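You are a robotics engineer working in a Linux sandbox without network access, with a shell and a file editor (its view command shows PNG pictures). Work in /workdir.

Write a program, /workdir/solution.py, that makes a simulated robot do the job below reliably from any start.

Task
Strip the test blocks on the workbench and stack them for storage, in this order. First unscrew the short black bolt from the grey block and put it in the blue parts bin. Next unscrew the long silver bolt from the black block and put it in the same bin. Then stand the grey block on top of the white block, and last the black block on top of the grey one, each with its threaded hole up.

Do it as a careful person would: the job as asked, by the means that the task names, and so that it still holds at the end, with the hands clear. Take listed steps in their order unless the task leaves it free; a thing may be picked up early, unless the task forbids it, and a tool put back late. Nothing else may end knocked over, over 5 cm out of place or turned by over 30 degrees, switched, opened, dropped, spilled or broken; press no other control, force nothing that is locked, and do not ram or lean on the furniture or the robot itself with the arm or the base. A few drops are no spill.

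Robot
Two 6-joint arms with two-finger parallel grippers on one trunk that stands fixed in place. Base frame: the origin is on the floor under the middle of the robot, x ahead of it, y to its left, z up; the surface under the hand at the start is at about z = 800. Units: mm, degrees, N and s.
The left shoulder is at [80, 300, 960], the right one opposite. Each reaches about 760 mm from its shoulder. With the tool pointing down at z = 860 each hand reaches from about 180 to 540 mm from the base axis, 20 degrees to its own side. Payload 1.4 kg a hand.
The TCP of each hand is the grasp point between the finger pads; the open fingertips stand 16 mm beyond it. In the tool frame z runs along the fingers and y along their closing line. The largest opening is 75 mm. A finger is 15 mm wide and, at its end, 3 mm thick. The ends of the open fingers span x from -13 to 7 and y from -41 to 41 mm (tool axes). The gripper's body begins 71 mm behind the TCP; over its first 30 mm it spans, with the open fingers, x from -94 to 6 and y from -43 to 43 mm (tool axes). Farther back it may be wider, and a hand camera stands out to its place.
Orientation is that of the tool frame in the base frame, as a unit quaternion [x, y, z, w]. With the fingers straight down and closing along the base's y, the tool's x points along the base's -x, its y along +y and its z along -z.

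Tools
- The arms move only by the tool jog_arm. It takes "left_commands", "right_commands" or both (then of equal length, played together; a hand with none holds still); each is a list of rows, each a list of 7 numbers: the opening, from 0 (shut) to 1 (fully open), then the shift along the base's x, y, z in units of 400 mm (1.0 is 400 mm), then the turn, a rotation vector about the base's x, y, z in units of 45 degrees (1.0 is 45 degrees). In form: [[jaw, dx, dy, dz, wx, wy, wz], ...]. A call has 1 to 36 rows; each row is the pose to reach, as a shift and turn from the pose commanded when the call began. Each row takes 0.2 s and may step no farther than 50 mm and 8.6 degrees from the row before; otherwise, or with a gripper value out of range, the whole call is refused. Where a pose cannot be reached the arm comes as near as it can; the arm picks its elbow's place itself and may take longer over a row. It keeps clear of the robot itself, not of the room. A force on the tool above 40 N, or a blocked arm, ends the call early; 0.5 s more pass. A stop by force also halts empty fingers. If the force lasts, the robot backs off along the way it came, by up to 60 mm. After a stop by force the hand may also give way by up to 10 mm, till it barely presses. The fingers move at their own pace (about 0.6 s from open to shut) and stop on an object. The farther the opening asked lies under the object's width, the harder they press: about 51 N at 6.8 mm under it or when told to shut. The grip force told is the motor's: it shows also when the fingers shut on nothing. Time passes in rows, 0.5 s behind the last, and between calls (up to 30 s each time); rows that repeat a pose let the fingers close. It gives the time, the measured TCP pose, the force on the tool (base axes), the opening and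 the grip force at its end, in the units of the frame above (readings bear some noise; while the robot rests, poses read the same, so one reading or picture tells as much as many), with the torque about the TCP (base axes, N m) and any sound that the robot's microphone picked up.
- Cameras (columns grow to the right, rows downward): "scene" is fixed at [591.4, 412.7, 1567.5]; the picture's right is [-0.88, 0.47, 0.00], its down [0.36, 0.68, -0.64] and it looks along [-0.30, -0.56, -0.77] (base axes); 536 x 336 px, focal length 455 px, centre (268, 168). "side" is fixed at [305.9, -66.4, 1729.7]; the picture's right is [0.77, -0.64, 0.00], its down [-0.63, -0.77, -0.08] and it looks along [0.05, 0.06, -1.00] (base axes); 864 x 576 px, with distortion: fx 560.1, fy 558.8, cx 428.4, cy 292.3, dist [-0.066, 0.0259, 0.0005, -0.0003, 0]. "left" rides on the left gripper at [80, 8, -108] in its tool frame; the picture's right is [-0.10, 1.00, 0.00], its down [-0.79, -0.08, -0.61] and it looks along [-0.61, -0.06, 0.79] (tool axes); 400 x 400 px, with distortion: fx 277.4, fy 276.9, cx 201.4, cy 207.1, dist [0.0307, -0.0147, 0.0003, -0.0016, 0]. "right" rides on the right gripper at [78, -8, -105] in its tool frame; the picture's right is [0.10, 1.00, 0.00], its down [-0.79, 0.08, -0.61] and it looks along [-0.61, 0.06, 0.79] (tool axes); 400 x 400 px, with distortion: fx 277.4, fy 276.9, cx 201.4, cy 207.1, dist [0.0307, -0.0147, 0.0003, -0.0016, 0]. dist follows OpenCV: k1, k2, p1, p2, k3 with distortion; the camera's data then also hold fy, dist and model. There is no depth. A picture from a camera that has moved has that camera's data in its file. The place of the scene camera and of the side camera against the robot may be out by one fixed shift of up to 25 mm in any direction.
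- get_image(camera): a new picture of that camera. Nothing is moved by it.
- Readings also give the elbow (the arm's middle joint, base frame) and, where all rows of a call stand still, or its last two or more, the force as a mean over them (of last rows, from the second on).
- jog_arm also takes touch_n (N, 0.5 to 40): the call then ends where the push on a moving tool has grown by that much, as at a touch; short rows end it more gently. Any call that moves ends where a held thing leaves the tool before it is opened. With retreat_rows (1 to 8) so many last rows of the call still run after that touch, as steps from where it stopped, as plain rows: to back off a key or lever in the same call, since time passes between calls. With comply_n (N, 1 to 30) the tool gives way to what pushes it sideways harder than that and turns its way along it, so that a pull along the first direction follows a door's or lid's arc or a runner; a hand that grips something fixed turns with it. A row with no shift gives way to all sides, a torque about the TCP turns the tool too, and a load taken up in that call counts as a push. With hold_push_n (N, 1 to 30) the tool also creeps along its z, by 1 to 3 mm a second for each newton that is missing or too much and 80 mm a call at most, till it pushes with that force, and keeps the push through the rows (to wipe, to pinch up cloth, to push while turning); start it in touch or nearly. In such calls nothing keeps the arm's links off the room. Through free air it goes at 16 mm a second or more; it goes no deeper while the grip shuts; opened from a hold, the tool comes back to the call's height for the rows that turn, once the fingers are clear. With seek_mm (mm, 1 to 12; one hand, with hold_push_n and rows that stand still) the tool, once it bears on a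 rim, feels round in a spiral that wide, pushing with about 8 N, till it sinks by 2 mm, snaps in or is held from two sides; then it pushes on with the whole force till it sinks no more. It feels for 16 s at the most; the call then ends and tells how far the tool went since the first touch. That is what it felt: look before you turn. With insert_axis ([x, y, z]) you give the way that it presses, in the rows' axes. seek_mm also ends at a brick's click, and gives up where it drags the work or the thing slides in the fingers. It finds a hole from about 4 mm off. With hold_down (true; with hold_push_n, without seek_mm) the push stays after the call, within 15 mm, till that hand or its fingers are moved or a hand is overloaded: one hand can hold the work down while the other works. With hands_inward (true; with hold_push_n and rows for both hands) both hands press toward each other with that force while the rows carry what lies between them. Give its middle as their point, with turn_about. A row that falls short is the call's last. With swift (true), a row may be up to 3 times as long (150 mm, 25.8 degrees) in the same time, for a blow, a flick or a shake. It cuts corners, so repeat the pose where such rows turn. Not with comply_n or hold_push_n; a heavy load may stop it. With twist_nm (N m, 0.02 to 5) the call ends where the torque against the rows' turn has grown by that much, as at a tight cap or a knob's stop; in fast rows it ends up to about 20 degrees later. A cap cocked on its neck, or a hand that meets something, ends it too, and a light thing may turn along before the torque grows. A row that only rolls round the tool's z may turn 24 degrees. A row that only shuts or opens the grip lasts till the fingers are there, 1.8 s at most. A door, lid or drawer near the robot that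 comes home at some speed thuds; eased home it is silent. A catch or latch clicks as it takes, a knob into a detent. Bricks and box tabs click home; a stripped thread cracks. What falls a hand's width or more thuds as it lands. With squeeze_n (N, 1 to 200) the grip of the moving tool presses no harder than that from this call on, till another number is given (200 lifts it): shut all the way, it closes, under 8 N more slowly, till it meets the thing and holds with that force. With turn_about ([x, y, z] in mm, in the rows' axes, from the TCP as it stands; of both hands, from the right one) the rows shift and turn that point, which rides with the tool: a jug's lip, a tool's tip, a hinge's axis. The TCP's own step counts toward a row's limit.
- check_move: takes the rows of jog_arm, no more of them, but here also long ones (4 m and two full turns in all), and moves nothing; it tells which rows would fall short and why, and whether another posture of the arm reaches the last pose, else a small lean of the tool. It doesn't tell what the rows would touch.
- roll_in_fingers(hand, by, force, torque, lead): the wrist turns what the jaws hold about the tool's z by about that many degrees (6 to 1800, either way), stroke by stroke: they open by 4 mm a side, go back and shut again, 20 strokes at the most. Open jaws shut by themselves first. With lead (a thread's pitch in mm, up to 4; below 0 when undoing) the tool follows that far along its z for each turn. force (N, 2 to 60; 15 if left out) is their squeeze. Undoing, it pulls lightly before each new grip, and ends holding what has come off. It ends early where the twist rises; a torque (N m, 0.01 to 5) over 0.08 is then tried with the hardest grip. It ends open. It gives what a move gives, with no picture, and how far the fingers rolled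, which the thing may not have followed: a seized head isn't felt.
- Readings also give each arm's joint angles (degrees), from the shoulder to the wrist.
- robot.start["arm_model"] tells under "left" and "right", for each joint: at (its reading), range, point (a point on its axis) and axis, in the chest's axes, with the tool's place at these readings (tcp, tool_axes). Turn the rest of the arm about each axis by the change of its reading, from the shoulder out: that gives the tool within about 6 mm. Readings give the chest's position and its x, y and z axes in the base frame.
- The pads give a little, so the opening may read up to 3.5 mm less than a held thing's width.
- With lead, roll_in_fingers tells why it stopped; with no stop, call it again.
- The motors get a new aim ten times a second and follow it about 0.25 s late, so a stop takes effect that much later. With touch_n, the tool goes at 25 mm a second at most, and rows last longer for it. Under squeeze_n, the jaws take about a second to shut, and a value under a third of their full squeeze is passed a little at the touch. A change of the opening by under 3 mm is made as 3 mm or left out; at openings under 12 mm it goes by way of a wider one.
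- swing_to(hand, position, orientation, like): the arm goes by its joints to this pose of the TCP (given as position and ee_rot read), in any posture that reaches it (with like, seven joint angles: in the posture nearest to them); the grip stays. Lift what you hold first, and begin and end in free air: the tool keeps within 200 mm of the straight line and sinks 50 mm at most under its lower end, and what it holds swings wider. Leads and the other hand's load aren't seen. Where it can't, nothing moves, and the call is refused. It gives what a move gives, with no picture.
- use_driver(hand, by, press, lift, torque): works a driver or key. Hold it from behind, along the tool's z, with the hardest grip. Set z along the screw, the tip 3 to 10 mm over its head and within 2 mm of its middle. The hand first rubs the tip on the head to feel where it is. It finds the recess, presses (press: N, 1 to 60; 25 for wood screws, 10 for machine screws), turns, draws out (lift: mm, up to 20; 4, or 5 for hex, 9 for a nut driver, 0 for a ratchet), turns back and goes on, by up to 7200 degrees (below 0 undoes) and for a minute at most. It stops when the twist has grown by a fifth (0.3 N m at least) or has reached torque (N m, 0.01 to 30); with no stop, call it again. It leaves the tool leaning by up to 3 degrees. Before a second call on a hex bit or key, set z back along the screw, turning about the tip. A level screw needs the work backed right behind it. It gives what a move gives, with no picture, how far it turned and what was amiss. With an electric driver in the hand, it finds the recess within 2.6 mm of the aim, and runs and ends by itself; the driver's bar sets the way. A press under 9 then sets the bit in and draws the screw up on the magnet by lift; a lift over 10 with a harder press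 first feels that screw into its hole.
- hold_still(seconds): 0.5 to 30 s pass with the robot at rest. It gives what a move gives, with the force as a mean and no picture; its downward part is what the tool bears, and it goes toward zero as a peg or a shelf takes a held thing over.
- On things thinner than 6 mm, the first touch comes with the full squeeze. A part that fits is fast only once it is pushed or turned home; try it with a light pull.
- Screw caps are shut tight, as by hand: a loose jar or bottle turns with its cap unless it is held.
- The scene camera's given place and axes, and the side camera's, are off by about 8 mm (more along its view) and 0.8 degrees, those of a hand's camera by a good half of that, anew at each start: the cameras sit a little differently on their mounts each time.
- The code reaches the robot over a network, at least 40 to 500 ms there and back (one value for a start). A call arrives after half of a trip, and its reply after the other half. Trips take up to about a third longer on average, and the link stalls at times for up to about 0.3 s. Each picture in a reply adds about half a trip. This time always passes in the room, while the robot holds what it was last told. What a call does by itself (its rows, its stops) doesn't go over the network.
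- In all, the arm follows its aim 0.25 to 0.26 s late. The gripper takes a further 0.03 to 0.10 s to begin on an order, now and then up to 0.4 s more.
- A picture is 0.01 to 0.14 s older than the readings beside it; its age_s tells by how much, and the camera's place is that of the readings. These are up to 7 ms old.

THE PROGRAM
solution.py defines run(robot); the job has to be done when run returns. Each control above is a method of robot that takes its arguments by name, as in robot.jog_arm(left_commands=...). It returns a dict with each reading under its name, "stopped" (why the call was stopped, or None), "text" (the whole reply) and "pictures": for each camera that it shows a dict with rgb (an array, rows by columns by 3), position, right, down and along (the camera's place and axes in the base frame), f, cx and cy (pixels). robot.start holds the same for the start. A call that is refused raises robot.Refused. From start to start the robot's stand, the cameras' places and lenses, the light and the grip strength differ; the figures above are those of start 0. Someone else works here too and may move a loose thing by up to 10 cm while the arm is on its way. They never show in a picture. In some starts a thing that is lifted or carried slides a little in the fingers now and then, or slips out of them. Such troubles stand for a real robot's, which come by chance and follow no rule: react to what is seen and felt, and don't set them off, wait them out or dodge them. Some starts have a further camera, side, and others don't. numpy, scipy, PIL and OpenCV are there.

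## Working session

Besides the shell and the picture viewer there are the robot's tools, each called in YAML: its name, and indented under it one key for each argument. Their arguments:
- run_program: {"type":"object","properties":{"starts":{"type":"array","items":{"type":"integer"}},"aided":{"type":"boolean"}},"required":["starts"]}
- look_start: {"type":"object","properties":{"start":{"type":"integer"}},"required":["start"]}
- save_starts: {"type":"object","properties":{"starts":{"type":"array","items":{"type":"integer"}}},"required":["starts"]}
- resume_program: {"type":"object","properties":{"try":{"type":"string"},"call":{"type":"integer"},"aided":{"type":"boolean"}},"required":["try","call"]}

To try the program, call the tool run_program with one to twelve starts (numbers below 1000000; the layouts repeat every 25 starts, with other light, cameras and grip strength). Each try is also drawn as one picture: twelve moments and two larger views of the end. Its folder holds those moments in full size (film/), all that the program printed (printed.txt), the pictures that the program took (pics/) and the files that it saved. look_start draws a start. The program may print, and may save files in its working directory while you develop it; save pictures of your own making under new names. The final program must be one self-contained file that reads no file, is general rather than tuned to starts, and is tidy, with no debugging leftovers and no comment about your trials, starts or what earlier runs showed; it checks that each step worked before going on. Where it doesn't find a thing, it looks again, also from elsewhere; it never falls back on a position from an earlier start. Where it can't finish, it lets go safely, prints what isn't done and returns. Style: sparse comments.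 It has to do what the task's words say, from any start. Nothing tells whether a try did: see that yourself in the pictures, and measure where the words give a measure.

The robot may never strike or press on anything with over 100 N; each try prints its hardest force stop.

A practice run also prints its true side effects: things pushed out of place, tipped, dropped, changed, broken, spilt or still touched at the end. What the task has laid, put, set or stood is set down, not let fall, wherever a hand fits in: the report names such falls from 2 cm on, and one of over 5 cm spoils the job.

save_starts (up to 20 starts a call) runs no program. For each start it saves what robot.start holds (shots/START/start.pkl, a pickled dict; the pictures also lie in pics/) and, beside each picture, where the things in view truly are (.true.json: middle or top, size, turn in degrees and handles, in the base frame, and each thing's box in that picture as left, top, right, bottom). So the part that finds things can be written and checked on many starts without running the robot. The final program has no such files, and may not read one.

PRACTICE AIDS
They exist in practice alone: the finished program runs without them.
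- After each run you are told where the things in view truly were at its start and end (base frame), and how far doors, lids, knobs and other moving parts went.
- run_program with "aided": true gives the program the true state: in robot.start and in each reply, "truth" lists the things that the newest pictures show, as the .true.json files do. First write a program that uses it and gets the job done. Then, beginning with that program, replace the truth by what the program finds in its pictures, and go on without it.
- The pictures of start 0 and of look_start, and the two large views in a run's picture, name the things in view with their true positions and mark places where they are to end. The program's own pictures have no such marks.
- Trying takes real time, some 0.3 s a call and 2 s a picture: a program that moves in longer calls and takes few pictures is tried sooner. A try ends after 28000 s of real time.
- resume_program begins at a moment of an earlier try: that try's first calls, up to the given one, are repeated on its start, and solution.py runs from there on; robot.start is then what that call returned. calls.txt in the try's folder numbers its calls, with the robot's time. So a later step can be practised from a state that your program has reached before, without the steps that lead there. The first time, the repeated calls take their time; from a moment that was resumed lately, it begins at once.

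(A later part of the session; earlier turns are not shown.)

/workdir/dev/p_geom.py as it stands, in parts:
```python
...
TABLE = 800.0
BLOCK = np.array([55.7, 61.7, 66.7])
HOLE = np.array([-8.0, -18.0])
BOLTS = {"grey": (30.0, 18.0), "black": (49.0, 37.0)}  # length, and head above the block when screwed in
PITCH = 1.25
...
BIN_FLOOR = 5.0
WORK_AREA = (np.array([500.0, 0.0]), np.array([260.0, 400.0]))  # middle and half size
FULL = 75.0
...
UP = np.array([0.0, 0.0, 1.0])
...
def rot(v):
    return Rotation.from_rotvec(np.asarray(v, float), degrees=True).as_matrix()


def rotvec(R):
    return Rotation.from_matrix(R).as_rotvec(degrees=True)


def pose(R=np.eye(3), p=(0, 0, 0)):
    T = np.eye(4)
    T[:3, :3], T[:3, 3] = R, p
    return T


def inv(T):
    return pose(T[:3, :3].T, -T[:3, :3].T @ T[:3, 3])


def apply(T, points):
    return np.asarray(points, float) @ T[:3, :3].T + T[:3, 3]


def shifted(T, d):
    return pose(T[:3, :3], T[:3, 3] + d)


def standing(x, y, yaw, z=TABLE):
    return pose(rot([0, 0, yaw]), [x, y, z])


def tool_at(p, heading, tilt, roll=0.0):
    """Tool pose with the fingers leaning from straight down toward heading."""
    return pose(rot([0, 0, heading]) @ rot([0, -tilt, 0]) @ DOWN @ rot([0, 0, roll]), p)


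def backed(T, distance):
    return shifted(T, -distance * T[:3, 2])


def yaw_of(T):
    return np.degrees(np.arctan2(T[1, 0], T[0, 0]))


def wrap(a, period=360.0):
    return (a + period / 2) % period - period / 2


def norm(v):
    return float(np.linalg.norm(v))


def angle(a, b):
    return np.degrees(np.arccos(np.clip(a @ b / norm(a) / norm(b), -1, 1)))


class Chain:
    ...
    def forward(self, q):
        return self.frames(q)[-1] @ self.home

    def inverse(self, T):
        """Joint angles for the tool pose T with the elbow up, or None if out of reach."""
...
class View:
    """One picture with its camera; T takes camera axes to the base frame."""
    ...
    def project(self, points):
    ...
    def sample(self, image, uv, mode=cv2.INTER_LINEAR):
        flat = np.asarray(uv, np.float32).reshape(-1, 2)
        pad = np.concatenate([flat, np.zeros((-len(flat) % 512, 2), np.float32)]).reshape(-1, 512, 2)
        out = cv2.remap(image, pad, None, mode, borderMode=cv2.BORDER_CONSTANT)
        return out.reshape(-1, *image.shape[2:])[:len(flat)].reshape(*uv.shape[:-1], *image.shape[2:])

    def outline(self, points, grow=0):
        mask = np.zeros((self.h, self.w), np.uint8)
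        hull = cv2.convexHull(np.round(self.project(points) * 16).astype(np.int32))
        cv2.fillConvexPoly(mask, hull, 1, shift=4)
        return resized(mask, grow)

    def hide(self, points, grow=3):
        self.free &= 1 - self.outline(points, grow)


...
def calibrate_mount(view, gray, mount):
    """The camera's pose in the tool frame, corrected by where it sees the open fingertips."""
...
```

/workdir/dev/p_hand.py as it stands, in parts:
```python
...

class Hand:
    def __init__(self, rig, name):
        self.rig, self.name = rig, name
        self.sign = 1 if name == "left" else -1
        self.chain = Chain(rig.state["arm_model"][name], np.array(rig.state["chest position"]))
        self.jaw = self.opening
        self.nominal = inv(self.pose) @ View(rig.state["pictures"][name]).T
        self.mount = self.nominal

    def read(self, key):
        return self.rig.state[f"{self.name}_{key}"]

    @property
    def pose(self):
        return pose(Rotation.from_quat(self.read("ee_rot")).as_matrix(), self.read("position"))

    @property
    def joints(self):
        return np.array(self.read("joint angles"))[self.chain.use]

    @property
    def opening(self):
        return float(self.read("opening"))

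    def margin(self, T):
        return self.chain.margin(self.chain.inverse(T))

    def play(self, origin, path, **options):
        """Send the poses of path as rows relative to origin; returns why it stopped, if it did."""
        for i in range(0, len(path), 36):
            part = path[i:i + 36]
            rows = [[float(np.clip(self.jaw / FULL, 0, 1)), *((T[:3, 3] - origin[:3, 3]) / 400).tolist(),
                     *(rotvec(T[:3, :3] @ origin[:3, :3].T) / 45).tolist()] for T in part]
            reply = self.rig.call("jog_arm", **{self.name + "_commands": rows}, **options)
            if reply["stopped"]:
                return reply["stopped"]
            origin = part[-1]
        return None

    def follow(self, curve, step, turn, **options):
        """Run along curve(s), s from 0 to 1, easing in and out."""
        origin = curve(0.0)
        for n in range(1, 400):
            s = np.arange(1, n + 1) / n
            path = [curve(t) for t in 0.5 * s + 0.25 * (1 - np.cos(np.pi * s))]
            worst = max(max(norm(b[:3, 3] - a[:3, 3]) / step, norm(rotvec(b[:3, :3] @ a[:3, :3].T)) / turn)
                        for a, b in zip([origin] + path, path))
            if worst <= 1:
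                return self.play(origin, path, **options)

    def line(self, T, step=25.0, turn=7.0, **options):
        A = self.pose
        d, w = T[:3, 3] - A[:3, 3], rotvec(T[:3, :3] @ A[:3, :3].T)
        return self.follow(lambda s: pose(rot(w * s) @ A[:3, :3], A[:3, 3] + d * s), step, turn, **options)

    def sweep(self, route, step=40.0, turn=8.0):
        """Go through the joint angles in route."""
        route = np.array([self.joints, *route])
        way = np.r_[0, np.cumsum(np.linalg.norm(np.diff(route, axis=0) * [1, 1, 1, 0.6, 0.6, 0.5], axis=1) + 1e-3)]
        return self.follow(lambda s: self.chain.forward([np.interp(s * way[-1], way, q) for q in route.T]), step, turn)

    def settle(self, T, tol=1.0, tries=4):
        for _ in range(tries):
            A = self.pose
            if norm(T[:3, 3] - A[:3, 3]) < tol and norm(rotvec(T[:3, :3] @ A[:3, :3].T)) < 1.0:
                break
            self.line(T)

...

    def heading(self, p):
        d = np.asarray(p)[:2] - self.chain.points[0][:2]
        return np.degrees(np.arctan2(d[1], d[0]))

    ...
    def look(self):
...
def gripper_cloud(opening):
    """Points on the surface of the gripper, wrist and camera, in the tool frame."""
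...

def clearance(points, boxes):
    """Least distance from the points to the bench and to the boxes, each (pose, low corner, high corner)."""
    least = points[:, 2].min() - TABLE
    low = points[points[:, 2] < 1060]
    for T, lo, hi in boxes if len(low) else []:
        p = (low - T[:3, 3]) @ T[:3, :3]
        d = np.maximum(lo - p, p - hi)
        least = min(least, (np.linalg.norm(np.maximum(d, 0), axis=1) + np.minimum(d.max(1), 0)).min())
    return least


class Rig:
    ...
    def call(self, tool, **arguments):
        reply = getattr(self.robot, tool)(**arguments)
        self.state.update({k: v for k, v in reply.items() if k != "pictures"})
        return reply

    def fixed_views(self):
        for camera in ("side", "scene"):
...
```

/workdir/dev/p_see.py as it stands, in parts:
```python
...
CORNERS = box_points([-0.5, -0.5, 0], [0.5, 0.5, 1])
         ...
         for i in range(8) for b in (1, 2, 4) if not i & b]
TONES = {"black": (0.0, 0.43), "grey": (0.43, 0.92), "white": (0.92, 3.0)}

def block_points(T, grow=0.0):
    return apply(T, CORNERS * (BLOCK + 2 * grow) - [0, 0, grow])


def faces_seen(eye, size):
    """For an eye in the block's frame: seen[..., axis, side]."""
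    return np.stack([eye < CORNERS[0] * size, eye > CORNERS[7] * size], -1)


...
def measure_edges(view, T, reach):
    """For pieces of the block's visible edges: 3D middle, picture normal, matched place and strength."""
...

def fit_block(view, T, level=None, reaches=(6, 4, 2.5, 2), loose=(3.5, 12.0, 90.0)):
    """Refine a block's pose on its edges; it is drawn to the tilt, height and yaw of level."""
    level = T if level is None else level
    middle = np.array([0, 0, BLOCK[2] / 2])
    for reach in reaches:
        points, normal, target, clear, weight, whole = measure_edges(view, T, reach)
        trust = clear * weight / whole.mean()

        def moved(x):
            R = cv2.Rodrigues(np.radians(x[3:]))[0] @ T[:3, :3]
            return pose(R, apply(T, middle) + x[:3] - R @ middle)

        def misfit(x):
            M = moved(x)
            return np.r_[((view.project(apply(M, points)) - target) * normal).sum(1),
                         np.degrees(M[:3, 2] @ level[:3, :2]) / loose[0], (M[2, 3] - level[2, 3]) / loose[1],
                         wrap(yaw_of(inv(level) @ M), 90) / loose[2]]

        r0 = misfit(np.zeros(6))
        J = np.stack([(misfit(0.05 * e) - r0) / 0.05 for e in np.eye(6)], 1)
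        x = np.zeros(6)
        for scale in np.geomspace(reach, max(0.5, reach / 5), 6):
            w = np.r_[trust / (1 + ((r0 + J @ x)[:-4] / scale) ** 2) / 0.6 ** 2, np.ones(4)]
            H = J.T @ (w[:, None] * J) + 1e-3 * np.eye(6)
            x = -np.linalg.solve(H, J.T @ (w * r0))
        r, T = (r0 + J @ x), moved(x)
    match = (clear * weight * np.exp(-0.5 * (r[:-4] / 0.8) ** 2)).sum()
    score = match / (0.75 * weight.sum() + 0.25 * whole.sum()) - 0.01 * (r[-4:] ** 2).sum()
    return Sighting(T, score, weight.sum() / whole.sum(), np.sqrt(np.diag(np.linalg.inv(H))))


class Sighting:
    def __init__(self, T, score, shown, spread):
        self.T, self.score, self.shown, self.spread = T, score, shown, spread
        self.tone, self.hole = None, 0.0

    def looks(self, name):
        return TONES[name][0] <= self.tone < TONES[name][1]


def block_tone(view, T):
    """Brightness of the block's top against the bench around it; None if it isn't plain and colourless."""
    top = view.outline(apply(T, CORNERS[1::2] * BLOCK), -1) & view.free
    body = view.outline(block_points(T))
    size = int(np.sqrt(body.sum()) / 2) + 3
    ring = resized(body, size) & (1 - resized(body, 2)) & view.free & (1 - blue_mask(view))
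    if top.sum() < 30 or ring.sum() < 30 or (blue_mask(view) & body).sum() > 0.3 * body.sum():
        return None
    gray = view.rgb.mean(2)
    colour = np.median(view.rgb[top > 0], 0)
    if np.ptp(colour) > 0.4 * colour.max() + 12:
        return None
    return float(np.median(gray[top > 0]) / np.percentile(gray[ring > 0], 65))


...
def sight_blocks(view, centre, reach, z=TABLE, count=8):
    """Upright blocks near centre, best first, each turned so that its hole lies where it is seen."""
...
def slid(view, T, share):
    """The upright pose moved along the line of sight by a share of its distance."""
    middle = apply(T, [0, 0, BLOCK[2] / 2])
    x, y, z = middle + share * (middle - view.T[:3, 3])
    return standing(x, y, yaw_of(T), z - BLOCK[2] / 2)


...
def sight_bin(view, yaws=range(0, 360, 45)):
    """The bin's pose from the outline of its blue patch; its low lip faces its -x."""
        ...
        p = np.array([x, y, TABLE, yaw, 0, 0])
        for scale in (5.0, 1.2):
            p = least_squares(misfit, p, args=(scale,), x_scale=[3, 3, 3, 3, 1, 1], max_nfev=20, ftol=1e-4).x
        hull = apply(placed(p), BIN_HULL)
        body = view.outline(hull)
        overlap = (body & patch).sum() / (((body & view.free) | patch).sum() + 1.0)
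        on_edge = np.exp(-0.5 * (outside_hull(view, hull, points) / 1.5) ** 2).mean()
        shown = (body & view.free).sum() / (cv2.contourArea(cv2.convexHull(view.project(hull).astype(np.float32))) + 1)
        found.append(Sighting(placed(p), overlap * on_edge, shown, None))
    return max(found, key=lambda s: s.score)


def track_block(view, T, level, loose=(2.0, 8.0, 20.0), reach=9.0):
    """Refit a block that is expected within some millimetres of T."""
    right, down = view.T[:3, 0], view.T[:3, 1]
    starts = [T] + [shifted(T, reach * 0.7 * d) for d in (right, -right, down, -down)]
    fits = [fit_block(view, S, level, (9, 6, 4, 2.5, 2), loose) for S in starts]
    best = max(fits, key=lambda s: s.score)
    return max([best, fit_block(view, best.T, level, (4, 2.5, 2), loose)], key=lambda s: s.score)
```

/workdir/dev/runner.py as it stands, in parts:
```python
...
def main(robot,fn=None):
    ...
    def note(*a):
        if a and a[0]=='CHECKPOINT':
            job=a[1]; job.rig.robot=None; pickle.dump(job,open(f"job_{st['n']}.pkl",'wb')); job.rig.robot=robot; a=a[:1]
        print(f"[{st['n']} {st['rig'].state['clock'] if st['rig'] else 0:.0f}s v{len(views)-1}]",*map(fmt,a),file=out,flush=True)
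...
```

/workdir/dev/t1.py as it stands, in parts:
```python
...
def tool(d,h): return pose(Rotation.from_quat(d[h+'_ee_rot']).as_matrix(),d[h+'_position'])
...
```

```bash
cd /workdir; cp dev/p_job.py dev/old_job1.py; cp dev/p_see.py dev/old_see1.py; python - <<'E'
s=open('dev/p_hand.py').read()
s=s.replace('''class Hand:
''','''class Trouble(Exception):
    pass


class Hand:
''',1)
s=s.replace('''        self.mount = self.nominal

''','''        self.mount = self.nominal
        self.load = None  # points of what it holds, in the tool frame
        self.width = 0.0

''',1)
a=s.index("    def play(self"); b=s.index("    def follow(")
s=s[:a]+'''    @property
    def holds(self):
        return self.load is not None and self.opening > max(3.5, self.width - 8)

    def play(self, origin, path, **options):
        """Send the poses of path as rows relative to origin."""
        for i in range(0, len(path), 36):
            part = path[i:i + 36]
            rows = [[float(np.clip(self.jaw / FULL, 0, 1)), *((T[:3, 3] - origin[:3, 3]) / 400).tolist(),
                     *(rotvec(T[:3, :3] @ origin[:3, :3].T) / 45).tolist()] for T in part]
            reply = self.rig.call("jog_arm", **{self.name + "_commands": rows}, **options)
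            if reply["stopped"]:
                raise Trouble(reply["stopped"])
            if self.load is not None and not self.holds:
                raise Trouble(f"the {self.name} hand has lost what it held")
            origin = part[-1]

'''+s[b:]
a=s.index("    def settle(self"); b=s.index("    def heading(")
s=s[:a]+'''    def settle(self, T, tol=1.2, tries=3):
        """Work off what the soft joints leave undone."""
        unanswered = np.zeros(3)
        for _ in range(tries):
            A = self.pose
            if norm(T[:3, 3] - A[:3, 3]) < tol and norm(rotvec(T[:3, :3] @ A[:3, :3].T)) < 1.0:
                break
            self.line(T)
            unanswered += T[:3, 3] - self.pose[:3, 3]
            if norm(unanswered) > 24:
                raise Trouble(f"the {self.name} hand is held up")

    def move(self, T, step=20.0, tol=1.2, tries=3):
        self.line(T, step)
        self.settle(T, tol, tries)

    def lower(self, most, step=4.0):
        """Sink until the hand or its load rests on something; returns whether it does."""
        top, lags = self.pose[2, 3], [0.0, 0.0]
        while top - self.pose[2, 3] < most:
            self.line(shifted(self.pose, [0, 0, -step]), step / 2)
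            lags.append(step * (len(lags) - 1) - (top - self.pose[2, 3]))
            if lags[-1] > 13 and lags[-1] - lags[-3] > 1.3 * step:
                return True
        return False

    def grip(self, width, **options):
        self.jaw = width
        self.play(np.eye(4), [np.eye(4)] * 2, **options)

    def take(self, points):
        self.load, self.width = points, self.opening

    def release(self, width=FULL):
        self.load = None
        self.grip(width)

'''+s[b:]
s=s.replace('''        reply = getattr(self.robot, tool)(**arguments)
''','''        try:
            reply = getattr(self.robot, tool)(**arguments)
        except self.robot.Refused as why:
            raise Trouble(str(why)) from None
''')
open('dev/p_hand.py','w').write(s)

s=open('dev/p_see.py').read()
s=s.replace('''TONES = {''','''MIDDLE = np.array([0, 0, BLOCK[2] / 2])
TURNS = Rotation.create_group("O").as_matrix().round()
TONES = {''',1)
s=s.replace('''def faces_seen(''','''def middle(T):
    return apply(T, MIDDLE)


def top_corners(T):
    points = block_points(T)
    return points[np.argsort(points[:, 2])[4:]]


def rested(T, z=TABLE):
    """The block's pose set level on its lowest face, at height z."""
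    k = np.abs(T[2, :3]).argmax()
    R = leaning(T[:3, k] * np.sign(T[2, k])).T @ T[:3, :3]
    return pose(R, [*middle(T)[:2], z + BLOCK[k] / 2] - R @ MIDDLE)


def turned(T, R):
    """The block turned about its middle by R, in its own axes."""
    return T @ pose(R, MIDDLE - R @ MIDDLE)


def upright(T):
    return T[2, 2] > 0.9


def faces_seen(''',1)
a=s.index("def fit_block("); b=s.index("class Sighting")
s=s[:a]+'''def fit_block(view, T, level=None, reaches=(6, 4, 2.5, 2), loose=(3.5, 12.0, 90.0)):
    """Refine a block's pose on its edges; it is drawn to the tilt, height and yaw of level."""
    level = T if level is None else level
    for reach in reaches:
        points, normal, target, clear, weight, whole = measure_edges(view, T, reach)
        trust = clear * weight / whole.mean()

        def moved(x):
            R = cv2.Rodrigues(np.radians(x[3:]))[0] @ T[:3, :3]
            return pose(R, middle(T) + x[:3] - R @ MIDDLE)

        def misfit(x):
            M = moved(x)
            R = M[:3, :3] @ level[:3, :3].T
            return np.r_[((view.project(apply(M, points)) - target) * normal).sum(1), np.degrees(R[:2, 2]) / loose[0],
                         (middle(M) - middle(level))[2] / loose[1], wrap(yaw_of(R), 90) / loose[2]]

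        r0 = misfit(np.zeros(6))
        J = np.stack([(misfit(0.05 * e) - r0) / 0.05 for e in np.eye(6)], 1)
        x = np.zeros(6)
        for scale in np.geomspace(reach, max(0.5, reach / 5), 6):
            w = np.r_[trust / (1 + ((r0 + J @ x)[:-4] / scale) ** 2) / 0.6 ** 2, np.ones(4)]
            x = -np.linalg.solve(J.T @ (w[:, None] * J) + 1e-3 * np.eye(6), J.T @ (w * r0))
        r, T = (r0 + J @ x), moved(x)
    match = (clear * weight * np.exp(-0.5 * (r[:-4] / 0.8) ** 2)).sum()
    score = match / (0.75 * weight.sum() + 0.25 * whole.sum()) - 0.01 * (r[-4:] ** 2).sum()
    return Sighting(T, score, weight.sum() / whole.sum())


'''+s[b:]
s=s.replace('''    def __init__(self, T, score, shown, spread):
        self.T, self.score, self.shown, self.spread = T, score, shown, spread''','''    def __init__(self, T, score, shown):
        self.T, self.score, self.shown = T, score, shown''')
s=s.replace("overlap * on_edge, shown, None)","overlap * on_edge, shown)")
s=s.replace('''    top = view.outline(apply(T, CORNERS[1::2] * BLOCK), -1) & view.free
    body =''','''    top = view.outline(top_corners(T), -1) & view.free
    body =''')
s=s.replace('''    middle = apply(T, [0, 0, BLOCK[2] / 2])
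    x, y, z = middle + share * (middle - view.T[:3, 3])''','''    x, y, z = middle(T) + share * (middle(T) - view.T[:3, 3])''')
open('dev/p_see.py','w').write(s)

s=open('dev/p_geom.py').read()
s=s.replace('''def yaw_of(''','''def leaning(axis):
    """The shortest turn that takes the vertical to axis."""
    w = np.cross(UP, axis)
    return rot(w / (norm(w) + 1e-12) * angle(UP, axis))


def yaw_of(''',1)
open('dev/p_geom.py','w').write(s)
E
cat > dev/p_job.py <<'E'
from p_see import *
import itertools

STROKE = 184.0
PRESS = 3.0  # how far a stroke is aimed downward, to keep the block flat on the bench
THREAD = 9.4  # from this far out on, a bolt is tried with a pull after each stroke
NEAREST = 350.0  # blocks are not set down closer to the robot than this
ORDER = ("white", "grey", "black")


def note(*a):
    pass


def gap(A, B):
    return norm(A[:2, 3] - B[:2, 3])


def limited(v, most):
    return v * min(1, most / (norm(v) + 1e-9))


def surface_points(lo, hi):
    grid = np.array(list(itertools.product(np.linspace(0, 1, 5), repeat=3)))
    return np.array(lo) + grid[(np.abs(grid - 0.5) == 0.5).any(1)] * (np.array(hi) - lo)


BLOCK_BOX = (CORNERS[0] * BLOCK, CORNERS[7] * BLOCK)
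BIN_WALLS = [(np.array(lo, float), np.array(hi, float)) for lo, hi in (
    ((-62, 43, 0), (69, 53, 75)), ((-62, -53, 0), (69, -43, 75)),
    ((53, -53, 0), (69, 53, 75)), ((-70, -53, 0), (-60, 53, 38)))]


class Scene:
    """What is known of the bench, and the moves and looks that keep clear of it."""

    def __init__(self, robot):
        self.rig = Rig(robot)
        self.hands = self.rig.hands
        self.where = {}
        self.stack = ["white"]
        self.heads = {name: head for name, (_, head) in BOLTS.items()}  # bolts that are still in their blocks

    def floor(self, name):
        return TABLE + BLOCK[2] * (self.stack.index(name) if name in self.stack else 0)

    def boxes(self, *skip):
        out = []
        for name, T in self.where.items():
            if name not in skip:
                out += [(T, *box) for box in (BIN_WALLS if name == "bin" else self.block_boxes(name))]
        return out

    def block_boxes(self, name):
        if name not in self.heads:
            return [BLOCK_BOX]
        return [BLOCK_BOX, (np.r_[HOLE - 6.5, BLOCK[2]], np.r_[HOLE + 6.5, BLOCK[2] + self.heads[name]])]

    def cloud(self, hand):
        points = gripper_cloud(5 * round(max(hand.opening, hand.jaw) / 5))
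        return points if hand.load is None else np.r_[points, hand.load]

    def spare(self, hand, route, room):
        """By how much a route of joint angles keeps more than room from everything; its ends may be closer."""
        boxes, cloud = self.boxes(), self.cloud(hand)
        poses = [hand.chain.forward(p + t * (q - p)) for p, q in zip(route, route[1:])
                 for t in np.linspace(0, 1, int(np.abs(q - p).max() / 3) + 2)]
        at = np.array([T[:3, 3] for T in poses])
        free = np.array([clearance(apply(T, cloud), boxes) for T in poses])
        near_ends = [free[i] - 3 + 0.15 * np.linalg.norm(at - at[i], axis=1) for i in (0, -1)]
        return (free - np.minimum(room, np.minimum(*near_ends))).min()

    def go(self, hand, T):
        """Move to T through free air: with a load low and around things, else rising as far as needed."""
        a, b, A = hand.joints, hand.chain.inverse(T), hand.pose
        if hand.chain.margin(b) < -4:
            raise Trouble("the place is out of reach")
        high = hand.chain.inverse(tool_at(hand.chain.points[0] * [1, 1, 0] + [270, 0, 1080], 0, 30))
        raised = lambda q, share: q + share * (high - q) * [0, 1, 1, 1, 1, 0]
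        routes = [[a, b]]
        for aside in (40, -40, 80, -80, 130, -130) if hand.load is not None and gap(A, T) > 60 else ():
            p = (A + T)[:3, 3] / 2 + aside * np.cross(UP, (T - A)[:3, 3]) / gap(A, T)
            via = hand.chain.inverse(pose(hand.chain.forward((a + b) / 2)[:3, :3], p))
            if hand.chain.margin(via) > 2 and p[0] > NEAREST - 20:
                routes.append([a, via, b])
        routes += [[a, raised(a, f), raised(b, g), b]
                   for f, g in ((0.1, 0.1), (0.2, 0), (0, 0.2), (0.2, 0.2), (0.4, 0.4), (0.7, 0.7), (1, 1))]
        best = None
        for i, route in enumerate(routes):
            spare = self.spare(hand, route, 35 if hand.load is None else 20)
            if best is None or spare > best[0]:
                best = spare, route
            if spare >= 0:
                break
        note("go", hand.name, T[:3, 3], "spare", best[0], i, len(routes))
        hand.sweep(best[1][1:], 40.0 if hand.load is None else 25.0)

    def park(self, hand):
        T = tool_at([305, hand.sign * 415, 1080], hand.sign * 25, 30)
        if norm(hand.pose[:3, 3] - T[:3, 3]) > 40:
            self.go(hand, T)

    def take_turn(self, hand):
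        for other in self.hands:
            if other is not hand:
                self.park(other)

    def view_pose(self, hand, point, distance=150, least_tilt=15):
        boxes, cloud = self.boxes(), self.cloud(hand)
        for back, tilt in itertools.product((0, 40, 90, -30), [*range(least_tilt, 61, 5), 10, 0]):
            T = backed(tool_at(point, hand.heading(point), tilt), distance + back)
            if hand.margin(T) > 5 and clearance(apply(T, cloud), boxes) > 35:
                return T
        raise Trouble("there is no place to look from")

    def calibrate(self):
        for hand in self.hands:
            hand.line(shifted(hand.pose, [-20, 0, 80]))
        for hand in self.hands:
            gray = View(self.rig.state["pictures"][hand.name]).rgb.mean(2)
            for y, heading in ((400, 0), (330, 10), (460, -10)):
                self.go(hand, tool_at([340, hand.sign * y, 1000], hand.sign * heading, 5))
                view = hand.look()
                gray = np.maximum(gray, view.rgb.mean(2))
                mount = calibrate_mount(view, view.rgb.mean(2), hand.nominal)
                mount = calibrate_mount(view, gray, hand.nominal) if mount is None else mount
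                if mount is not None:
                    hand.mount = mount
                    break
            note("mount", hand.name, hand.mount[:3, 3] - hand.nominal[:3, 3])

    def survey(self, levels=1):
        """Find the bin and the blocks with all cameras, from further places if need be."""
        votes = {name: [] for name in (*ORDER, "bin")}
        for x, y, heading in ((300, 160, -25), (300, 300, -10), (260, 260, -45), (330, 40, -15)):
            for hand in self.hands:
                self.take_turn(hand)
                self.go(hand, tool_at([x, hand.sign * y, 1070], hand.sign * heading, 22))
                self.collect(hand.look(), votes, 1.0, levels)
            self.park(hand)
            for view in self.rig.fixed_views():
                self.collect(view, votes, 0.6 / levels, levels)
            found = {name: T for name in votes if (T := self.elect(name, votes[name])) is not None}
            top = max([i for i, name in enumerate(ORDER) if name in found and found[name][2, 3] == TABLE + i * BLOCK[2]],
                      default=0)
            for i in range(top):
                found[ORDER[i]] = shifted(found[ORDER[top]], (i - top) * BLOCK[2] * UP)
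            missing = [name for name in votes if name not in found]
            if not missing:
                self.where, self.stack = found, list(ORDER[:top + 1])
                return
        raise Trouble("cannot find: " + ", ".join(missing))

    def collect(self, view, votes, weight, levels):
        seen = sight_bin(view)
        if seen and seen.shown > 0.5 and seen.score > 0.6:
            votes["bin"].append((weight * (seen.score - 0.5) * seen.shown, standing(*seen.T[:2, 3], yaw_of(seen.T))))
        for level in range(levels):
            z = TABLE + level * BLOCK[2]
            for seen in sight_blocks(view, *WORK_AREA, z):
                for i, name in enumerate(ORDER):
                    if level in (0, i) and seen.looks(name) and seen.shown > 0.6 and seen.hole > 0.07:
                        votes[name].append((weight * max(seen.score - 0.45, 0.01) * seen.shown, rested(seen.T, z)))

    def elect(self, name, votes):
        groups = [[v for v in votes if norm(middle(v[1]) - middle(T)) < 55] for _, T in votes]
        group = max(groups, key=lambda g: sum(w for w, _ in g), default=[])
        note("elect", name, *[f"{w:.2f}{T[:3, 3].round().astype(int)}y{yaw_of(T):.0f}" for w, T in votes])
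        if sum(w for w, _ in group) < 0.15:
            return None
        best = max(group, key=lambda v: v[0])[1]
        mean = np.average([middle(T) for _, T in group], 0, [w for w, _ in group])
        return shifted(best, (mean - middle(best)) * [1, 1, 0])

    def update(self, name, T):
        T = standing(*T[:2, 3], yaw_of(T)) if name == "bin" else rested(T, self.floor(name))
        if name in self.stack:
            shift = T[:3, 3] - self.where[name][:3, 3]
            self.where.update({other: shifted(self.where[other], shift) for other in self.stack})
        self.where[name] = T

    def spot(self, view, name, reach=140):
        """A block near its last known place in this view, or None."""
        for r in (35, reach):
            for seen in sight_blocks(view, self.where[name][:2, 3], r, self.floor(name), 5):
                note("spot", name, r, seen.T[:3, 3], yaw_of(seen.T), np.degrees(seen.T[:2, 2]), "s", seen.score, seen.shown, seen.tone, seen.hole)
                if seen.looks(name) and seen.score > 0.52 and seen.shown > 0.6 and seen.hole > 0.07:
                    return seen.T
        return None

    def locate(self, hand, name):
        """Look at a block from near by; returns its pose as this hand's readings have it."""
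        self.take_turn(hand)
        for distance in (150, 190, 240):
            before = self.where[name]
            self.go(hand, self.view_pose(hand, middle(before) + 12 * UP, distance))
            view = hand.look()
            T = self.spot(view, name)
            if T is not None:
                self.update(name, T)
                if gap(T, before) < 45:
                    self.glance(view, name)
                    return T
        raise Trouble(f"cannot find the {name} block")

    def glance(self, view, *skip):
        """Bring the other things that this view shows up to date."""
        for name in ORDER:
            covered = name in self.stack[:-1]
            if name not in skip and not covered and view.sample(view.free, view.project(top_corners(self.where[name]))).all():
                T = self.spot(view, name)
                if T is not None:
                    self.update(name, T)
        seen = sight_bin(view, [yaw_of(self.where["bin"])])
        if seen and seen.shown > 0.75 and seen.score > 0.7:
            self.update("bin", seen.T)

    def track(self, view, name, T, level=None, loose=(2.0, 8.0, 20.0)):
        """Follow a block from one picture to the next."""
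        seen = track_block(view, T, T if level is None else level, loose)
        note("track", name, seen.T[:3, 3] - T[:3, 3], wrap(yaw_of(seen.T) - yaw_of(T)), np.degrees(seen.T[:2, 2]), "s", seen.score, seen.shown)
        if seen.score < 0.47 or seen.shown < 0.2:
            raise Trouble(f"the {name} block is not where it was")
        self.update(name, seen.T)
        return seen.T


class Job(Scene):
    def __init__(self, robot):
        super().__init__(robot)
        self.binned = []
        self.placed = ["white"]
        self.refuge = None  # where a block that hangs over the stack can be lowered instead

    # Carrying blocks

    def grips(self, name):
        """Tool poses in a block's frame, with their width and a liking."""
        T = self.where[name]
        own = [(T, *box) for box in self.block_boxes(name)[1:]]
        for k, sign in itertools.product(np.nonzero(np.abs(T[2, :3]) < 0.5)[0], (1, -1)):
            heading = np.degrees(np.arctan2(-sign * T[0, k], sign * T[1, k]))
            for tilt, back in itertools.product(range(0, 56, 5), (3, 13)):
                G = backed(tool_at(middle(T), heading, tilt), back)
                if clearance(apply(G, gripper_cloud(75)), own) > 8:
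                    yield inv(T) @ G, BLOCK[k], -0.5 * (BLOCK[k] - BLOCK[0]) - 0.12 * abs(tilt - 25) - 0.2 * back

    def ease(self, hand, G, boxes):
        """How comfortably the open hand can be at G and come there; below zero it can't."""
        poses = [G, shifted(G, [0, 0, 30]), backed(G, 60), backed(G, 115)]
        margin = min(hand.margin(G) - 6, hand.margin(poses[1]) - 3, hand.margin(poses[3]) - 1)
        if margin < 0:
            return margin
        room = min(clearance(apply(T, gripper_cloud(75)), boxes) for T in poses) - 6
        return room if room < 0 else min(margin, 12) + 0.8 * min(room, 15)

    def plan_carry(self, hand, name, targets):
        """The best (score, grip, width, target) to take a block to one of the (pose, liking) targets."""
        boxes, best = self.boxes(name), None
        for G, width, liking in self.grips(name):
            first = self.ease(hand, self.where[name] @ G, boxes)
            for target, bonus in targets if first >= 0 else []:
                if best is None or first + 24 + liking + bonus > best[0]:
                    second = self.ease(hand, target @ G, boxes)
                    if second >= 0 and (best is None or first + second + liking + bonus > best[0]):
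                        best = first + second + liking + bonus, G, width, target
        return best

    def pick(self, hand, name, T, grip, width):
        """Grip the block seen at T and lift it; returns its pose in the tool frame."""
        hand.jaw = FULL
        self.go(hand, backed(T @ grip, 115))
        for back in (72, 25, 0):
            T = self.track(hand.look(), name, T, loose=(3.0, 10.0, 20.0) if back > 50 else (1.5, 8.0, 10.0))
            hand.move(backed(T @ grip, back))
        hand.grip(0, squeeze_n=200)
        note("pick", name, width, hand.opening, "TRUE")
        if abs(hand.opening - width + 1) > 4:
            raise Trouble(f"the grip on the {name} block failed")
        held = inv(hand.pose) @ T
        hand.take(apply(held, surface_points(*BLOCK_BOX)))
        self.stack = [other for other in self.stack if other != name or name == "white"]
        del self.where[name]
        hand.move(shifted(hand.pose, [0, 0, 30]), 12, 4.0, 2)
        return self.held_pose(hand, hand.look(), held)

    def held_pose(self, hand, view, held):
        """Check in the picture how the block sits in the fingers, and blank it out."""
        T = view.tool @ held
        seen = track_block(view, T, T, (2.5, 8.0, 3.0))
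        now = inv(view.tool) @ seen.T
        note("held", middle(now) - middle(held), rotvec(now[:3, :3] @ held[:3, :3].T), "s", seen.score, seen.shown, "TRUE")
        if seen.score < 0.47 or middle(now)[2] > 27:
            raise Trouble("the block has slid in the fingers")
        hand.take(apply(now, surface_points(*BLOCK_BOX)))
        view.hide(block_points(seen.T), 3)
        return now

    def let_go(self, hand, back=100):
        hand.release()
        self.refuge = None
        hand.line(shifted(backed(hand.pose, back), [0, 0, 6]), 15)

    def shift_block(self, hand, name, T, plan):
        """Carry a block to a free place on the bench."""
        _, grip, width, target = plan
        note("shift", name, hand.name, plan[0], target[:3, 3], yaw_of(target), angle((T @ grip)[:3, 2], -UP), width)
        error = T[:3, :3] @ self.where[name][:3, :3].T
        down = pose(error @ target[:3, :3], target[:3, 3] + UP * (middle(T) - middle(self.where[name])))
        held = self.pick(hand, name, T, grip, width)
        self.go(hand, shifted(down @ inv(held), [0, 0, 30]))
        held = self.held_pose(hand, hand.look(), held)
        hand.move(shifted(down @ inv(held), [0, 0, 14]), 10, 3.0, 1)
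        if not hand.lower(40):
            raise Trouble(f"the {name} block found no footing")
        self.where[name] = rested(hand.pose @ held)
        self.let_go(hand)

    def free_places(self, name):
        """Poses on the bench that leave room around the block, nearest first."""
        T, boxes = rested(self.where[name]), self.boxes(name)
        spots = [np.array([x, y, TABLE + 20]) for x in np.arange(NEAREST, 500, 15) for y in np.arange(-300, 301, 15)]
        for p in sorted(spots, key=lambda p: norm(p - middle(T))):
            if clearance(p[None], boxes, bench=False) > 78:
                yield shifted(T, (p - middle(T)) * [1, 1, 0])

    def relay(self, name, places, hands):
        """Carry a block to one of the first of the places that a hand can take it to."""
        for _ in range(6):
            targets = [(P, -0.05 * gap(P, self.where[name])) for P in itertools.islice(places, 6)]
            plans = [(plan, hand) for hand in hands if (plan := self.plan_carry(hand, name, targets))]
            if plans:
                hand = max(plans, key=lambda p: p[0][0])[1]
                before, T = self.where[name], self.locate(hand, name)
                plan = self.plan_carry(hand, name, targets)
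                if plan:
                    return self.shift_block(hand, name, T, plan)
        raise Trouble(f"the {name} block cannot be brought within reach")

    def plan_stacking(self, name, hands):
        base = self.where[self.stack[-1]]
        targets = [(base @ standing(0, 0, turn, BLOCK[2]), -8.0 * (turn % 180 > 0)) for turn in (0, 90, 180, 270)]
        plans = [(plan, hand) for hand in hands if (plan := self.plan_carry(hand, name, targets))]
        return max(plans, key=lambda p: p[0][0], default=(None, None))

    def supposing(self, name, P, test):
        """The result of test() if the block stood at P."""
        T, self.where[name] = self.where[name], P
        result = test()
        self.where[name] = T
        return result

    def stack_block(self, name):
        base = self.stack[-1]
        plan, hand = self.plan_stacking(name, self.hands)
        if plan is not None:
            B = self.locate(hand, base)
            T = self.locate(hand, name)
            plan, hand = self.plan_stacking(name, [hand])
        if plan is None:
            places = sorted(itertools.islice(self.free_places(name), 0, None, 5), key=lambda P: abs(P[1, 3]))
            stackable = lambda: self.plan_stacking(name, self.hands)[0] is not None
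            turned_places = (P @ standing(0, 0, turn, 0) for P in places for turn in (0, 45))
            return self.relay(name, (P for P in turned_places if self.supposing(name, P, stackable)), self.hands)
        _, grip, width, target = plan
        note("stack plan", plan[0], hand.name, angle(grip[:3, 2], -UP), width, yaw_of(target))
        on_base = inv(self.where[base]) @ target
        level = T[2, 3] - self.floor(name)
        held = self.pick(hand, name, T, grip, width)
        over = shifted(backed(B @ on_base @ inv(held), 40), [0, 0, 16])
        self.approach(hand, over, shifted(target, [0, 0, TABLE + level + 30 - target[2, 3]]) @ inv(held))
        for i, above in enumerate((14, 8)):
            view = hand.look()
            held = self.held_pose(hand, view, held)
            B = self.track(view, base, B, loose=(1.5, 8.0, 3.0))
            hand.move(shifted(B @ on_base @ inv(held), above * B[:3, 2]), 15, 1.5, 3 - i)
        if not hand.lower(24):
            raise Trouble(f"the {name} block found no footing")
        self.where[name] = self.where[base] @ on_base
        self.stack.append(name)
        self.let_go(hand)
        self.locate(hand, name)
        note("stacked", "TRUE")
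        self.placed = list(self.stack)

    def approach(self, hand, over, low):
        """Carry the load low to the foot of the stack, then up and over it."""
        ahead = over[:3, 2] * [1, 1, 0] - over[:3, 0] * [1, 1, 0]
        boxes, cloud, best = self.boxes(), self.cloud(hand), None
        for turn in (0, 30, -30, 60, -60, 90, -90):
            foot = shifted(low, -105 * rot([0, 0, turn]) @ ahead / norm(ahead))
            top = pose(over[:3, :3], [*foot[:2, 3], over[2, 3] - 15])
            if min(hand.margin(foot), hand.margin(top)) > 3 and clearance(apply(foot, cloud), boxes) > 18:
                if best is None or gap(foot, hand.pose) < gap(best[0], hand.pose):
                    best = foot, top
        if best is None:
            self.refuge = hand.pose
            return self.go(hand, over)
        self.go(hand, best[0])
        hand.move(best[1], 25, 6.0, 1)
        self.refuge = best[1]
        hand.line(over)

    # Bolts

    def screwing_margin(self, hand, T, name):
        p = apply(T, [*HOLE, BLOCK[2] + BOLTS[name][1] + 30])
        if norm(p[:2] - hand.chain.points[0][:2]) < 240:
            return -90.0
        return min(hand.margin(tool_at(p, hand.heading(p) + turn, 0)) for turn in (-STROKE / 2, 0, STROKE / 2))

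    def plan_drop(self, hand, reach):
        """The best (score, tool pose in the bin's frame) to lay down a bolt that sticks out by reach."""
        B, boxes, cloud, best = self.where["bin"], self.boxes(), gripper_cloud(25), None
        for x, heading, tilt, lift in itertools.product((20, 0, -20), range(-60, 61, 15), range(10, 61, 10), (0, 12, 24)):
            local = backed(tool_at([x, 0, BIN_FLOOR + 2 + lift], heading, tilt), reach)
            liking = -0.6 * lift + 0.1 * min(tilt, 40) - 0.05 * abs(x - 10)
            if best and liking + 26 < best[0]:
                continue
            way = [self.way_in(B @ local, d) for d in (0, 20, 40, 70)]
            margin = min(hand.margin(way[0]) - 7, hand.margin(way[-1]) - 2)
            if margin >= 0:
                room = min(clearance(apply(T, cloud), boxes) for T in way) - 4
                score = liking + min(margin, 10) + 2 * min(room, 8)
                if room >= 0 and (best is None or score > best[0]):
                    best = score, local, lift
        return best

    @staticmethod
    def way_in(G, distance):
        return shifted(backed(G, distance), [0, 0, distance / 2])

    def strip(self, name):
        drops = [(drop[0], hand) for hand in self.hands if (drop := self.plan_drop(hand, BOLTS[name][0]))]
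        note("drops", [(h.name, round(d)) for d, h in drops])
        if not drops:
            raise Trouble("the bin is out of reach")
        hand = max(drops, key=lambda d: d[0] + 10 * (self.screwing_margin(d[1], self.where[name], name) > 7))[1]
        if self.screwing_margin(hand, self.where[name], name) > 4:
            T = self.locate(hand, name)
            if self.screwing_margin(hand, self.where[name], name) > 7:
                return self.unscrew(hand, name, T)
        places = (P for P in self.free_places(name) if self.screwing_margin(hand, P, name) > 14)
        self.relay(name, places, self.hands)

    def bite(self, name):
        """How far the fingertips reach below the top of the bolt's head."""
        return min(16.0, self.heads[name] - 8)

    def over_bolt(self, hand, T, name, axis, above=0.0):
        """The pose at which a stroke begins."""
        p = apply(T, [*HOLE, BLOCK[2] + self.heads[name]])
        R = leaning(axis) @ tool_at(p, hand.heading(p) - STROKE / 2, 0)[:3, :3]
        return pose(R, p + axis * (16 - self.bite(name) + above))

    def follow_turn(self, view, name, T, level):
        """Refit a block that may have turned about its bolt; returns its pose and that turn."""
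        loose, hole = (1.5, 5.0, 90.0), standing(*HOLE, 0, 0)
        seen = track_block(view, T, level, loose)
        if seen.score < 0.62:
            turns = [T @ hole @ standing(0, 0, a, 0) @ inv(hole) for a in range(-40, 200, 10)]
            best = max((fit_block(view, S, level, (9, 6, 4, 2.5), loose) for S in turns), key=lambda s: s.score)
            seen = max(seen, track_block(view, best.T, level, loose), key=lambda s: s.score)
        note("follow", name, (seen.T @ hole - T @ hole)[:3, 3], wrap(yaw_of(seen.T) - yaw_of(T)), np.degrees(seen.T[:2, 2]), "s", seen.score, seen.shown)
        if seen.score < 0.45 or gap(seen.T @ hole, T @ hole) > 22:
            raise Trouble(f"the {name} block is not where it was")
        self.update(name, seen.T)
        return seen.T, wrap(yaw_of(seen.T) - yaw_of(T) - 90) + 90

    @staticmethod
    def stroke(hand, turn, shift, press=0.0, rows=22):
        """Roll the tool to the left by turn while it swings aside by shift."""
        A = hand.pose
        path, side = [A], shift - A[:3, 2] * (shift @ A[:3, 2])
        for t in np.arange(1, rows + 1) / rows:
            R = rot(-turn * t * A[:3, 2])
            along = t * (shift - side) + A[:3, 2] * press * min(1, 10 * (1 - t))
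            path.append(pose(R @ A[:3, :3], A[:3, 3] + (side - R @ side) / 2 + along))
        hand.play(A, path)

    def unscrew(self, hand, name, T):
        hand.jaw = 34.0
        axis, misses = UP, 0
        self.go(hand, self.over_bolt(hand, T, name, axis, 45))
        for above in (22, 0):
            T = self.track(hand.look(), name, T, standing(0, 0, 0), (3.0, 10.0, 90.0))
            axis = (axis + T[:3, 2]) / norm(axis + T[:3, 2])
            hand.move(self.over_bolt(hand, T, name, axis, above))
        anchor, level = apply(T, [*HOLE, 0]), T
        for count in range(45):
            for _ in range(3):
                view = hand.look()
                T, turn = self.follow_turn(view, name, T, level)
                self.heads[name] -= PITCH * turn / 360
                axis = (3 * axis + T[:3, 2]) / norm(3 * axis + T[:3, 2])
                G = shifted(self.over_bolt(hand, T, name, axis), -1.5 * misses * axis)
                hand.settle(G, 1.8, 2)
                if norm((G - view.tool)[:3, 3]) < 7:
                    break
            if self.screwing_margin(hand, self.where[name], name) < 0:
                raise Trouble(f"the {name} block has crept out of reach")
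            hand.grip(0, squeeze_n=20)
            note("stroke", count, (inv(view.tool) @ G)[:3, 3], hand.opening, self.heads[name], yaw_of(T), "TRUE")
            if not 8 < hand.opening < 14.5:
                hand.grip(34.0)
                misses += 1
                if misses < 4:
                    continue
                if self.heads[name] - BOLTS[name][1] > THREAD:
                    del self.heads[name]
                raise Trouble(f"the fingers find no bolt in the {name} block")
            misses, gripped = 0, hand.pose
            shift = limited((anchor - apply(T, [*HOLE, 0])) * [1, 1, 0], 9.0)
            self.stroke(hand, STROKE, shift + axis * PITCH / 2, PRESS)
            self.heads[name] += PITCH * STROKE / 360
            if self.heads[name] - BOLTS[name][1] > THREAD and self.comes_free(hand, name, T, gripped, axis):
                return
            hand.jaw = 34.0
            self.stroke(hand, -STROKE, -shift)
        raise Trouble(f"the bolt of the {name} block does not come out")

    def comes_free(self, hand, name, T, gripped, axis):
        """Pull the gripped bolt up a little and see whether the block stays behind."""
        B = hand.pose
        view = hand.look()
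        T = track_block(view, shifted(T, (B - gripped)[:3, 3] * [1, 1, 0]), T, (3.0, 8.0, 20.0)).T
        depth = apply(inv(view.tool) @ T, [*HOLE, BLOCK[2]])[2]
        for lift in (8, 20):
            hand.move(shifted(B, lift * axis), 4.0, 2.0, 2)
            view = hand.look()
            rise = view.tool[:3, 3] - B[:3, 3]
            seen = max((track_block(view, S, S, (6.0, 8.0, 20.0)) for S in (T, shifted(T, rise))), key=lambda s: s.score)
            parted = apply(inv(view.tool) @ seen.T, [*HOLE, BLOCK[2]])[2] - depth
            note("pull", lift, rise, parted, seen.score, np.degrees(seen.T[:2, 2]), hand.opening, hand.read("force"), "TRUE")
            if hand.opening < 5:
                raise Trouble("the bolt slipped out of the fingers")
            if parted < 0.6 * (rise @ axis):
                hand.move(B, 4.0, 1.5, 3)
                return False
        reach = BOLTS[name][0] + 16 - self.bite(name)
        del self.heads[name]
        hand.take(np.linspace([0, 0, 10], [0, 0, reach], 6))
        hand.grip(0, squeeze_n=200)
        return True

    def see_bin(self, view, yaws):
        seen = sight_bin(view, yaws)
        if seen:
            note("bin", seen.T[:3, 3], yaw_of(seen.T), np.degrees(seen.T[:2, 2]), seen.score, seen.shown)
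        return seen.T if seen and seen.score > 0.5 and seen.shown > 0.55 else None

    def find_bin(self, hand):
        for distance in (170, 230, 290):
            self.go(hand, self.view_pose(hand, apply(self.where["bin"], [-10, 0, 30]), distance))
            B = self.see_bin(hand.look(), range(0, 360, 45))
            if B is not None:
                return self.update("bin", B)
        raise Trouble("cannot find the bin")

    def put_in_bin(self, hand, name):
        drop = self.plan_drop(hand, hand.load[:, 2].max())
        if drop is None:
            raise Trouble("the bin is out of reach")
        _, local, lift = drop
        note("drop", local[:3, 3], angle(local[:3, 2], -UP), lift)
        B = self.where["bin"]
        self.go(hand, self.way_in(B @ local, 75))
        for distance, most in ((40, 40), (12, 15)):
            seen = self.see_bin(hand.look(), [yaw_of(B)])
            if seen is None or gap(seen, B) > most or abs(wrap(yaw_of(seen) - yaw_of(B))) > 12:
                raise Trouble("the bin is not where it was")
            B = seen
            self.update("bin", B)
            hand.move(self.way_in(B @ local, distance), 15, 2.0, 2)
        hand.move(shifted(B @ local, [0, 0, 6]), 10, 2.0, 2)
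        touched = hand.lower(24 if lift == 0 else 8)
        note("release", touched, "TRUE")
        hand.release(22.0)
        self.binned.append(name)
        hand.line(self.way_in(B @ local, 75), 15)
        hand.look()

    def fetch_bolt(self, name):
        note("LOOSE BOLT", name)
        self.binned.append(name)

    # The whole job

    def recover(self):
        """Get the hands free and clear after a mishap, and take stock."""
        for hand in self.hands:
            if hand.holds and hand.opening < 20:
                hand.line(shifted(hand.pose, [0, 0, 30]))
                return self.find_bin(hand)
            self.empty(hand)
        self.survey(3 if len(self.binned) == len(BOLTS) else 1)

    def empty(self, hand):
        if hand.holds:
            if self.refuge is not None:
                hand.line(shifted(hand.pose, [0, 0, 12]))
                hand.line(pose(hand.pose[:3, :3], [*self.refuge[:2, 3], hand.pose[2, 3]]), 15)
            hand.lower(250, 7.0)
        if hand.pose[2, 3] < 1030:
            hand.release(FULL if hand.opening > 40 else max(hand.opening, 22.0))
            hand.line(backed(hand.pose, 50), 15)
            hand.line(shifted(hand.pose, [0, 0, 40]))
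        hand.load, hand.jaw, self.refuge = None, FULL, None

    def next_step(self):
        for name in BOLTS:
            if name in self.heads:
                return lambda: self.strip(name)
            if name not in self.binned:
                for hand in self.hands:
                    if hand.holds:
                        return lambda: self.put_in_bin(hand, name)
                return lambda: self.fetch_bolt(name)
        for name in ORDER:
            if name not in self.stack:
                return lambda: self.stack_block(name)
        return None

    def work(self):
        for attempt in range(6):
            try:
                if attempt:
                    self.recover()
                elif not self.where:
                    self.calibrate()
                    self.survey()
                for _ in range(20):
                    step = self.next_step()
                    if step is None:
                        for hand in self.hands:
                            self.park(hand)
                        return True
                    note("CHECKPOINT", self)
                    step()
            except Trouble as why:
                note("TROUBLE", why, "TRUE")
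                print(why)
        return False


def run(robot, job=None):
    job = job or Job(robot)
    print("done" if job.work() else "not done")
E
python - <<'E'
s=open('/workdir/dev/p_hand.py').read()
s=s.replace('''def clearance(points, boxes):''','''def clearance(points, boxes, bench=True):''').replace("least = points[:, 2].min() - TABLE\n","least = points[:, 2].min() - TABLE if bench else 1000.0\n")
open('/workdir/dev/p_hand.py','w').write(s)
E
cat > solution.py <<'E'
import sys
sys.path.insert(0,'/workdir/dev')
import runner
def run(robot): runner.main(robot)
E
cd dev; python -c "import runner"
```

```text
(no output)
```

run_program:
  starts: [2,4]
  aided: true

```text
start 2: the program ran to its end; ended at 1019 s after 458 calls; force stops 0; side effects: long bolt was let fall 3 cm into its place; picture: runs/013_start2/film.png
truly, at the start (base frame, mm): test block middle [430.0, 50.0, 834.0], turned -90.0 degrees; short bolt middle [422.0, 32.0, 870.0], turned -90.0 degrees; parts bin middle [589.0, -50.0, 838.0], turned -90.0 degrees; test block middle [430.0, -150.0, 834.0], turned -90.0 degrees; long bolt middle [422.0, -168.0, 880.0], turned -90.0 degrees; test block middle [550.0, 170.0, 834.0], turned -90.0 degrees; dowel pin middle [572.0, -629.0, 831.0], turned -90.0 degrees; dowel pin middle [572.0, -657.0, 831.0], turned -90.0 degrees; dowel pin middle [572.0, -685.0, 831.0], turned -90.0 degrees; pin rack middle [572.0, -685.0, 811.0], turned -90.0 degrees
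truly, at the end (base frame, mm): test block middle [554.0, 169.0, 901.0], turned -89.0 degrees; short bolt middle [591.0, -46.0, 808.0], turned -105.0 degrees; parts bin middle [591.0, -50.0, 838.0], turned -90.0 degrees; test block middle [553.0, 167.0, 968.0], turned -91.0 degrees; long bolt middle [575.0, -11.0, 807.0], turned -88.0 degrees; test block middle [550.0, 170.0, 834.0], turned -90.0 degrees; dowel pin middle [572.0, -629.0, 831.0], turned -90.0 degrees; dowel pin middle [572.0, -657.0, 831.0], turned -90.0 degrees
truly, parts that move: vise release button slides from 0 (shut) to 6 (open) mm: -0 at the start, -0 to -0 on the way, -0 at the end; vise handle turns from 0 (shut) to 360 (open) degrees: 0 at the start, 0 to 0 on the way, 0 at the end; vise jaw slides from 0 (shut) to 97 (open) mm: 61.6 at the start, 61.6 to 61.6 on the way, 61.6 at the end
cannot find the grey block
the black block cannot be brought within reach
the black block cannot be brought within reach
done

start 4: the program ran to its end; ended at 1120 s after 519 calls; force stops 0; side effects: none; picture: runs/013_start4/film.png
truly, at the start (base frame, mm): test block middle [430.0, 0.0, 834.0], turned -90.0 degrees; short bolt middle [422.0, -18.0, 870.0], turned -90.0 degrees; parts bin middle [589.0, -100.0, 838.0], turned -90.0 degrees; test block middle [430.0, -200.0, 834.0], turned -90.0 degrees; long bolt middle [422.0, -218.0, 880.0], turned -90.0 degrees; test block middle [550.0, 120.0, 834.0], turned -90.0 degrees; dowel pin middle [572.0, -679.0, 831.0], turned -90.0 degrees; dowel pin middle [572.0, -707.0, 831.0], turned -90.0 degrees
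truly, at the end (base frame, mm): test block middle [553.0, 118.0, 901.0], turned -90.0 degrees; short bolt middle [612.0, -101.0, 808.0], turned 176.0 degrees; parts bin middle [591.0, -100.0, 838.0], turned -90.0 degrees; test block middle [541.0, 117.0, 966.0], turned -91.0 degrees; long bolt middle [568.0, -100.0, 807.0], turned 180.0 degrees; test block middle [550.0, 120.0, 834.0], turned -90.0 degrees
truly, parts that move: vise release button slides from 0 (shut) to 6 (open) mm: -0 at the start, -0 to -0 on the way, -0 at the end; vise handle turns from 0 (shut) to 360 (open) degrees: 0 at the start, 0 to 0 on the way, 0 at the end; vise jaw slides from 0 (shut) to 97 (open) mm: 61.6 at the start, 61.6 to 61.6 on the way, 61.6 at the end
the grey block is not where it was
the grey block is not where it was
the grey block is not where it was
the left hand is held up
done
```

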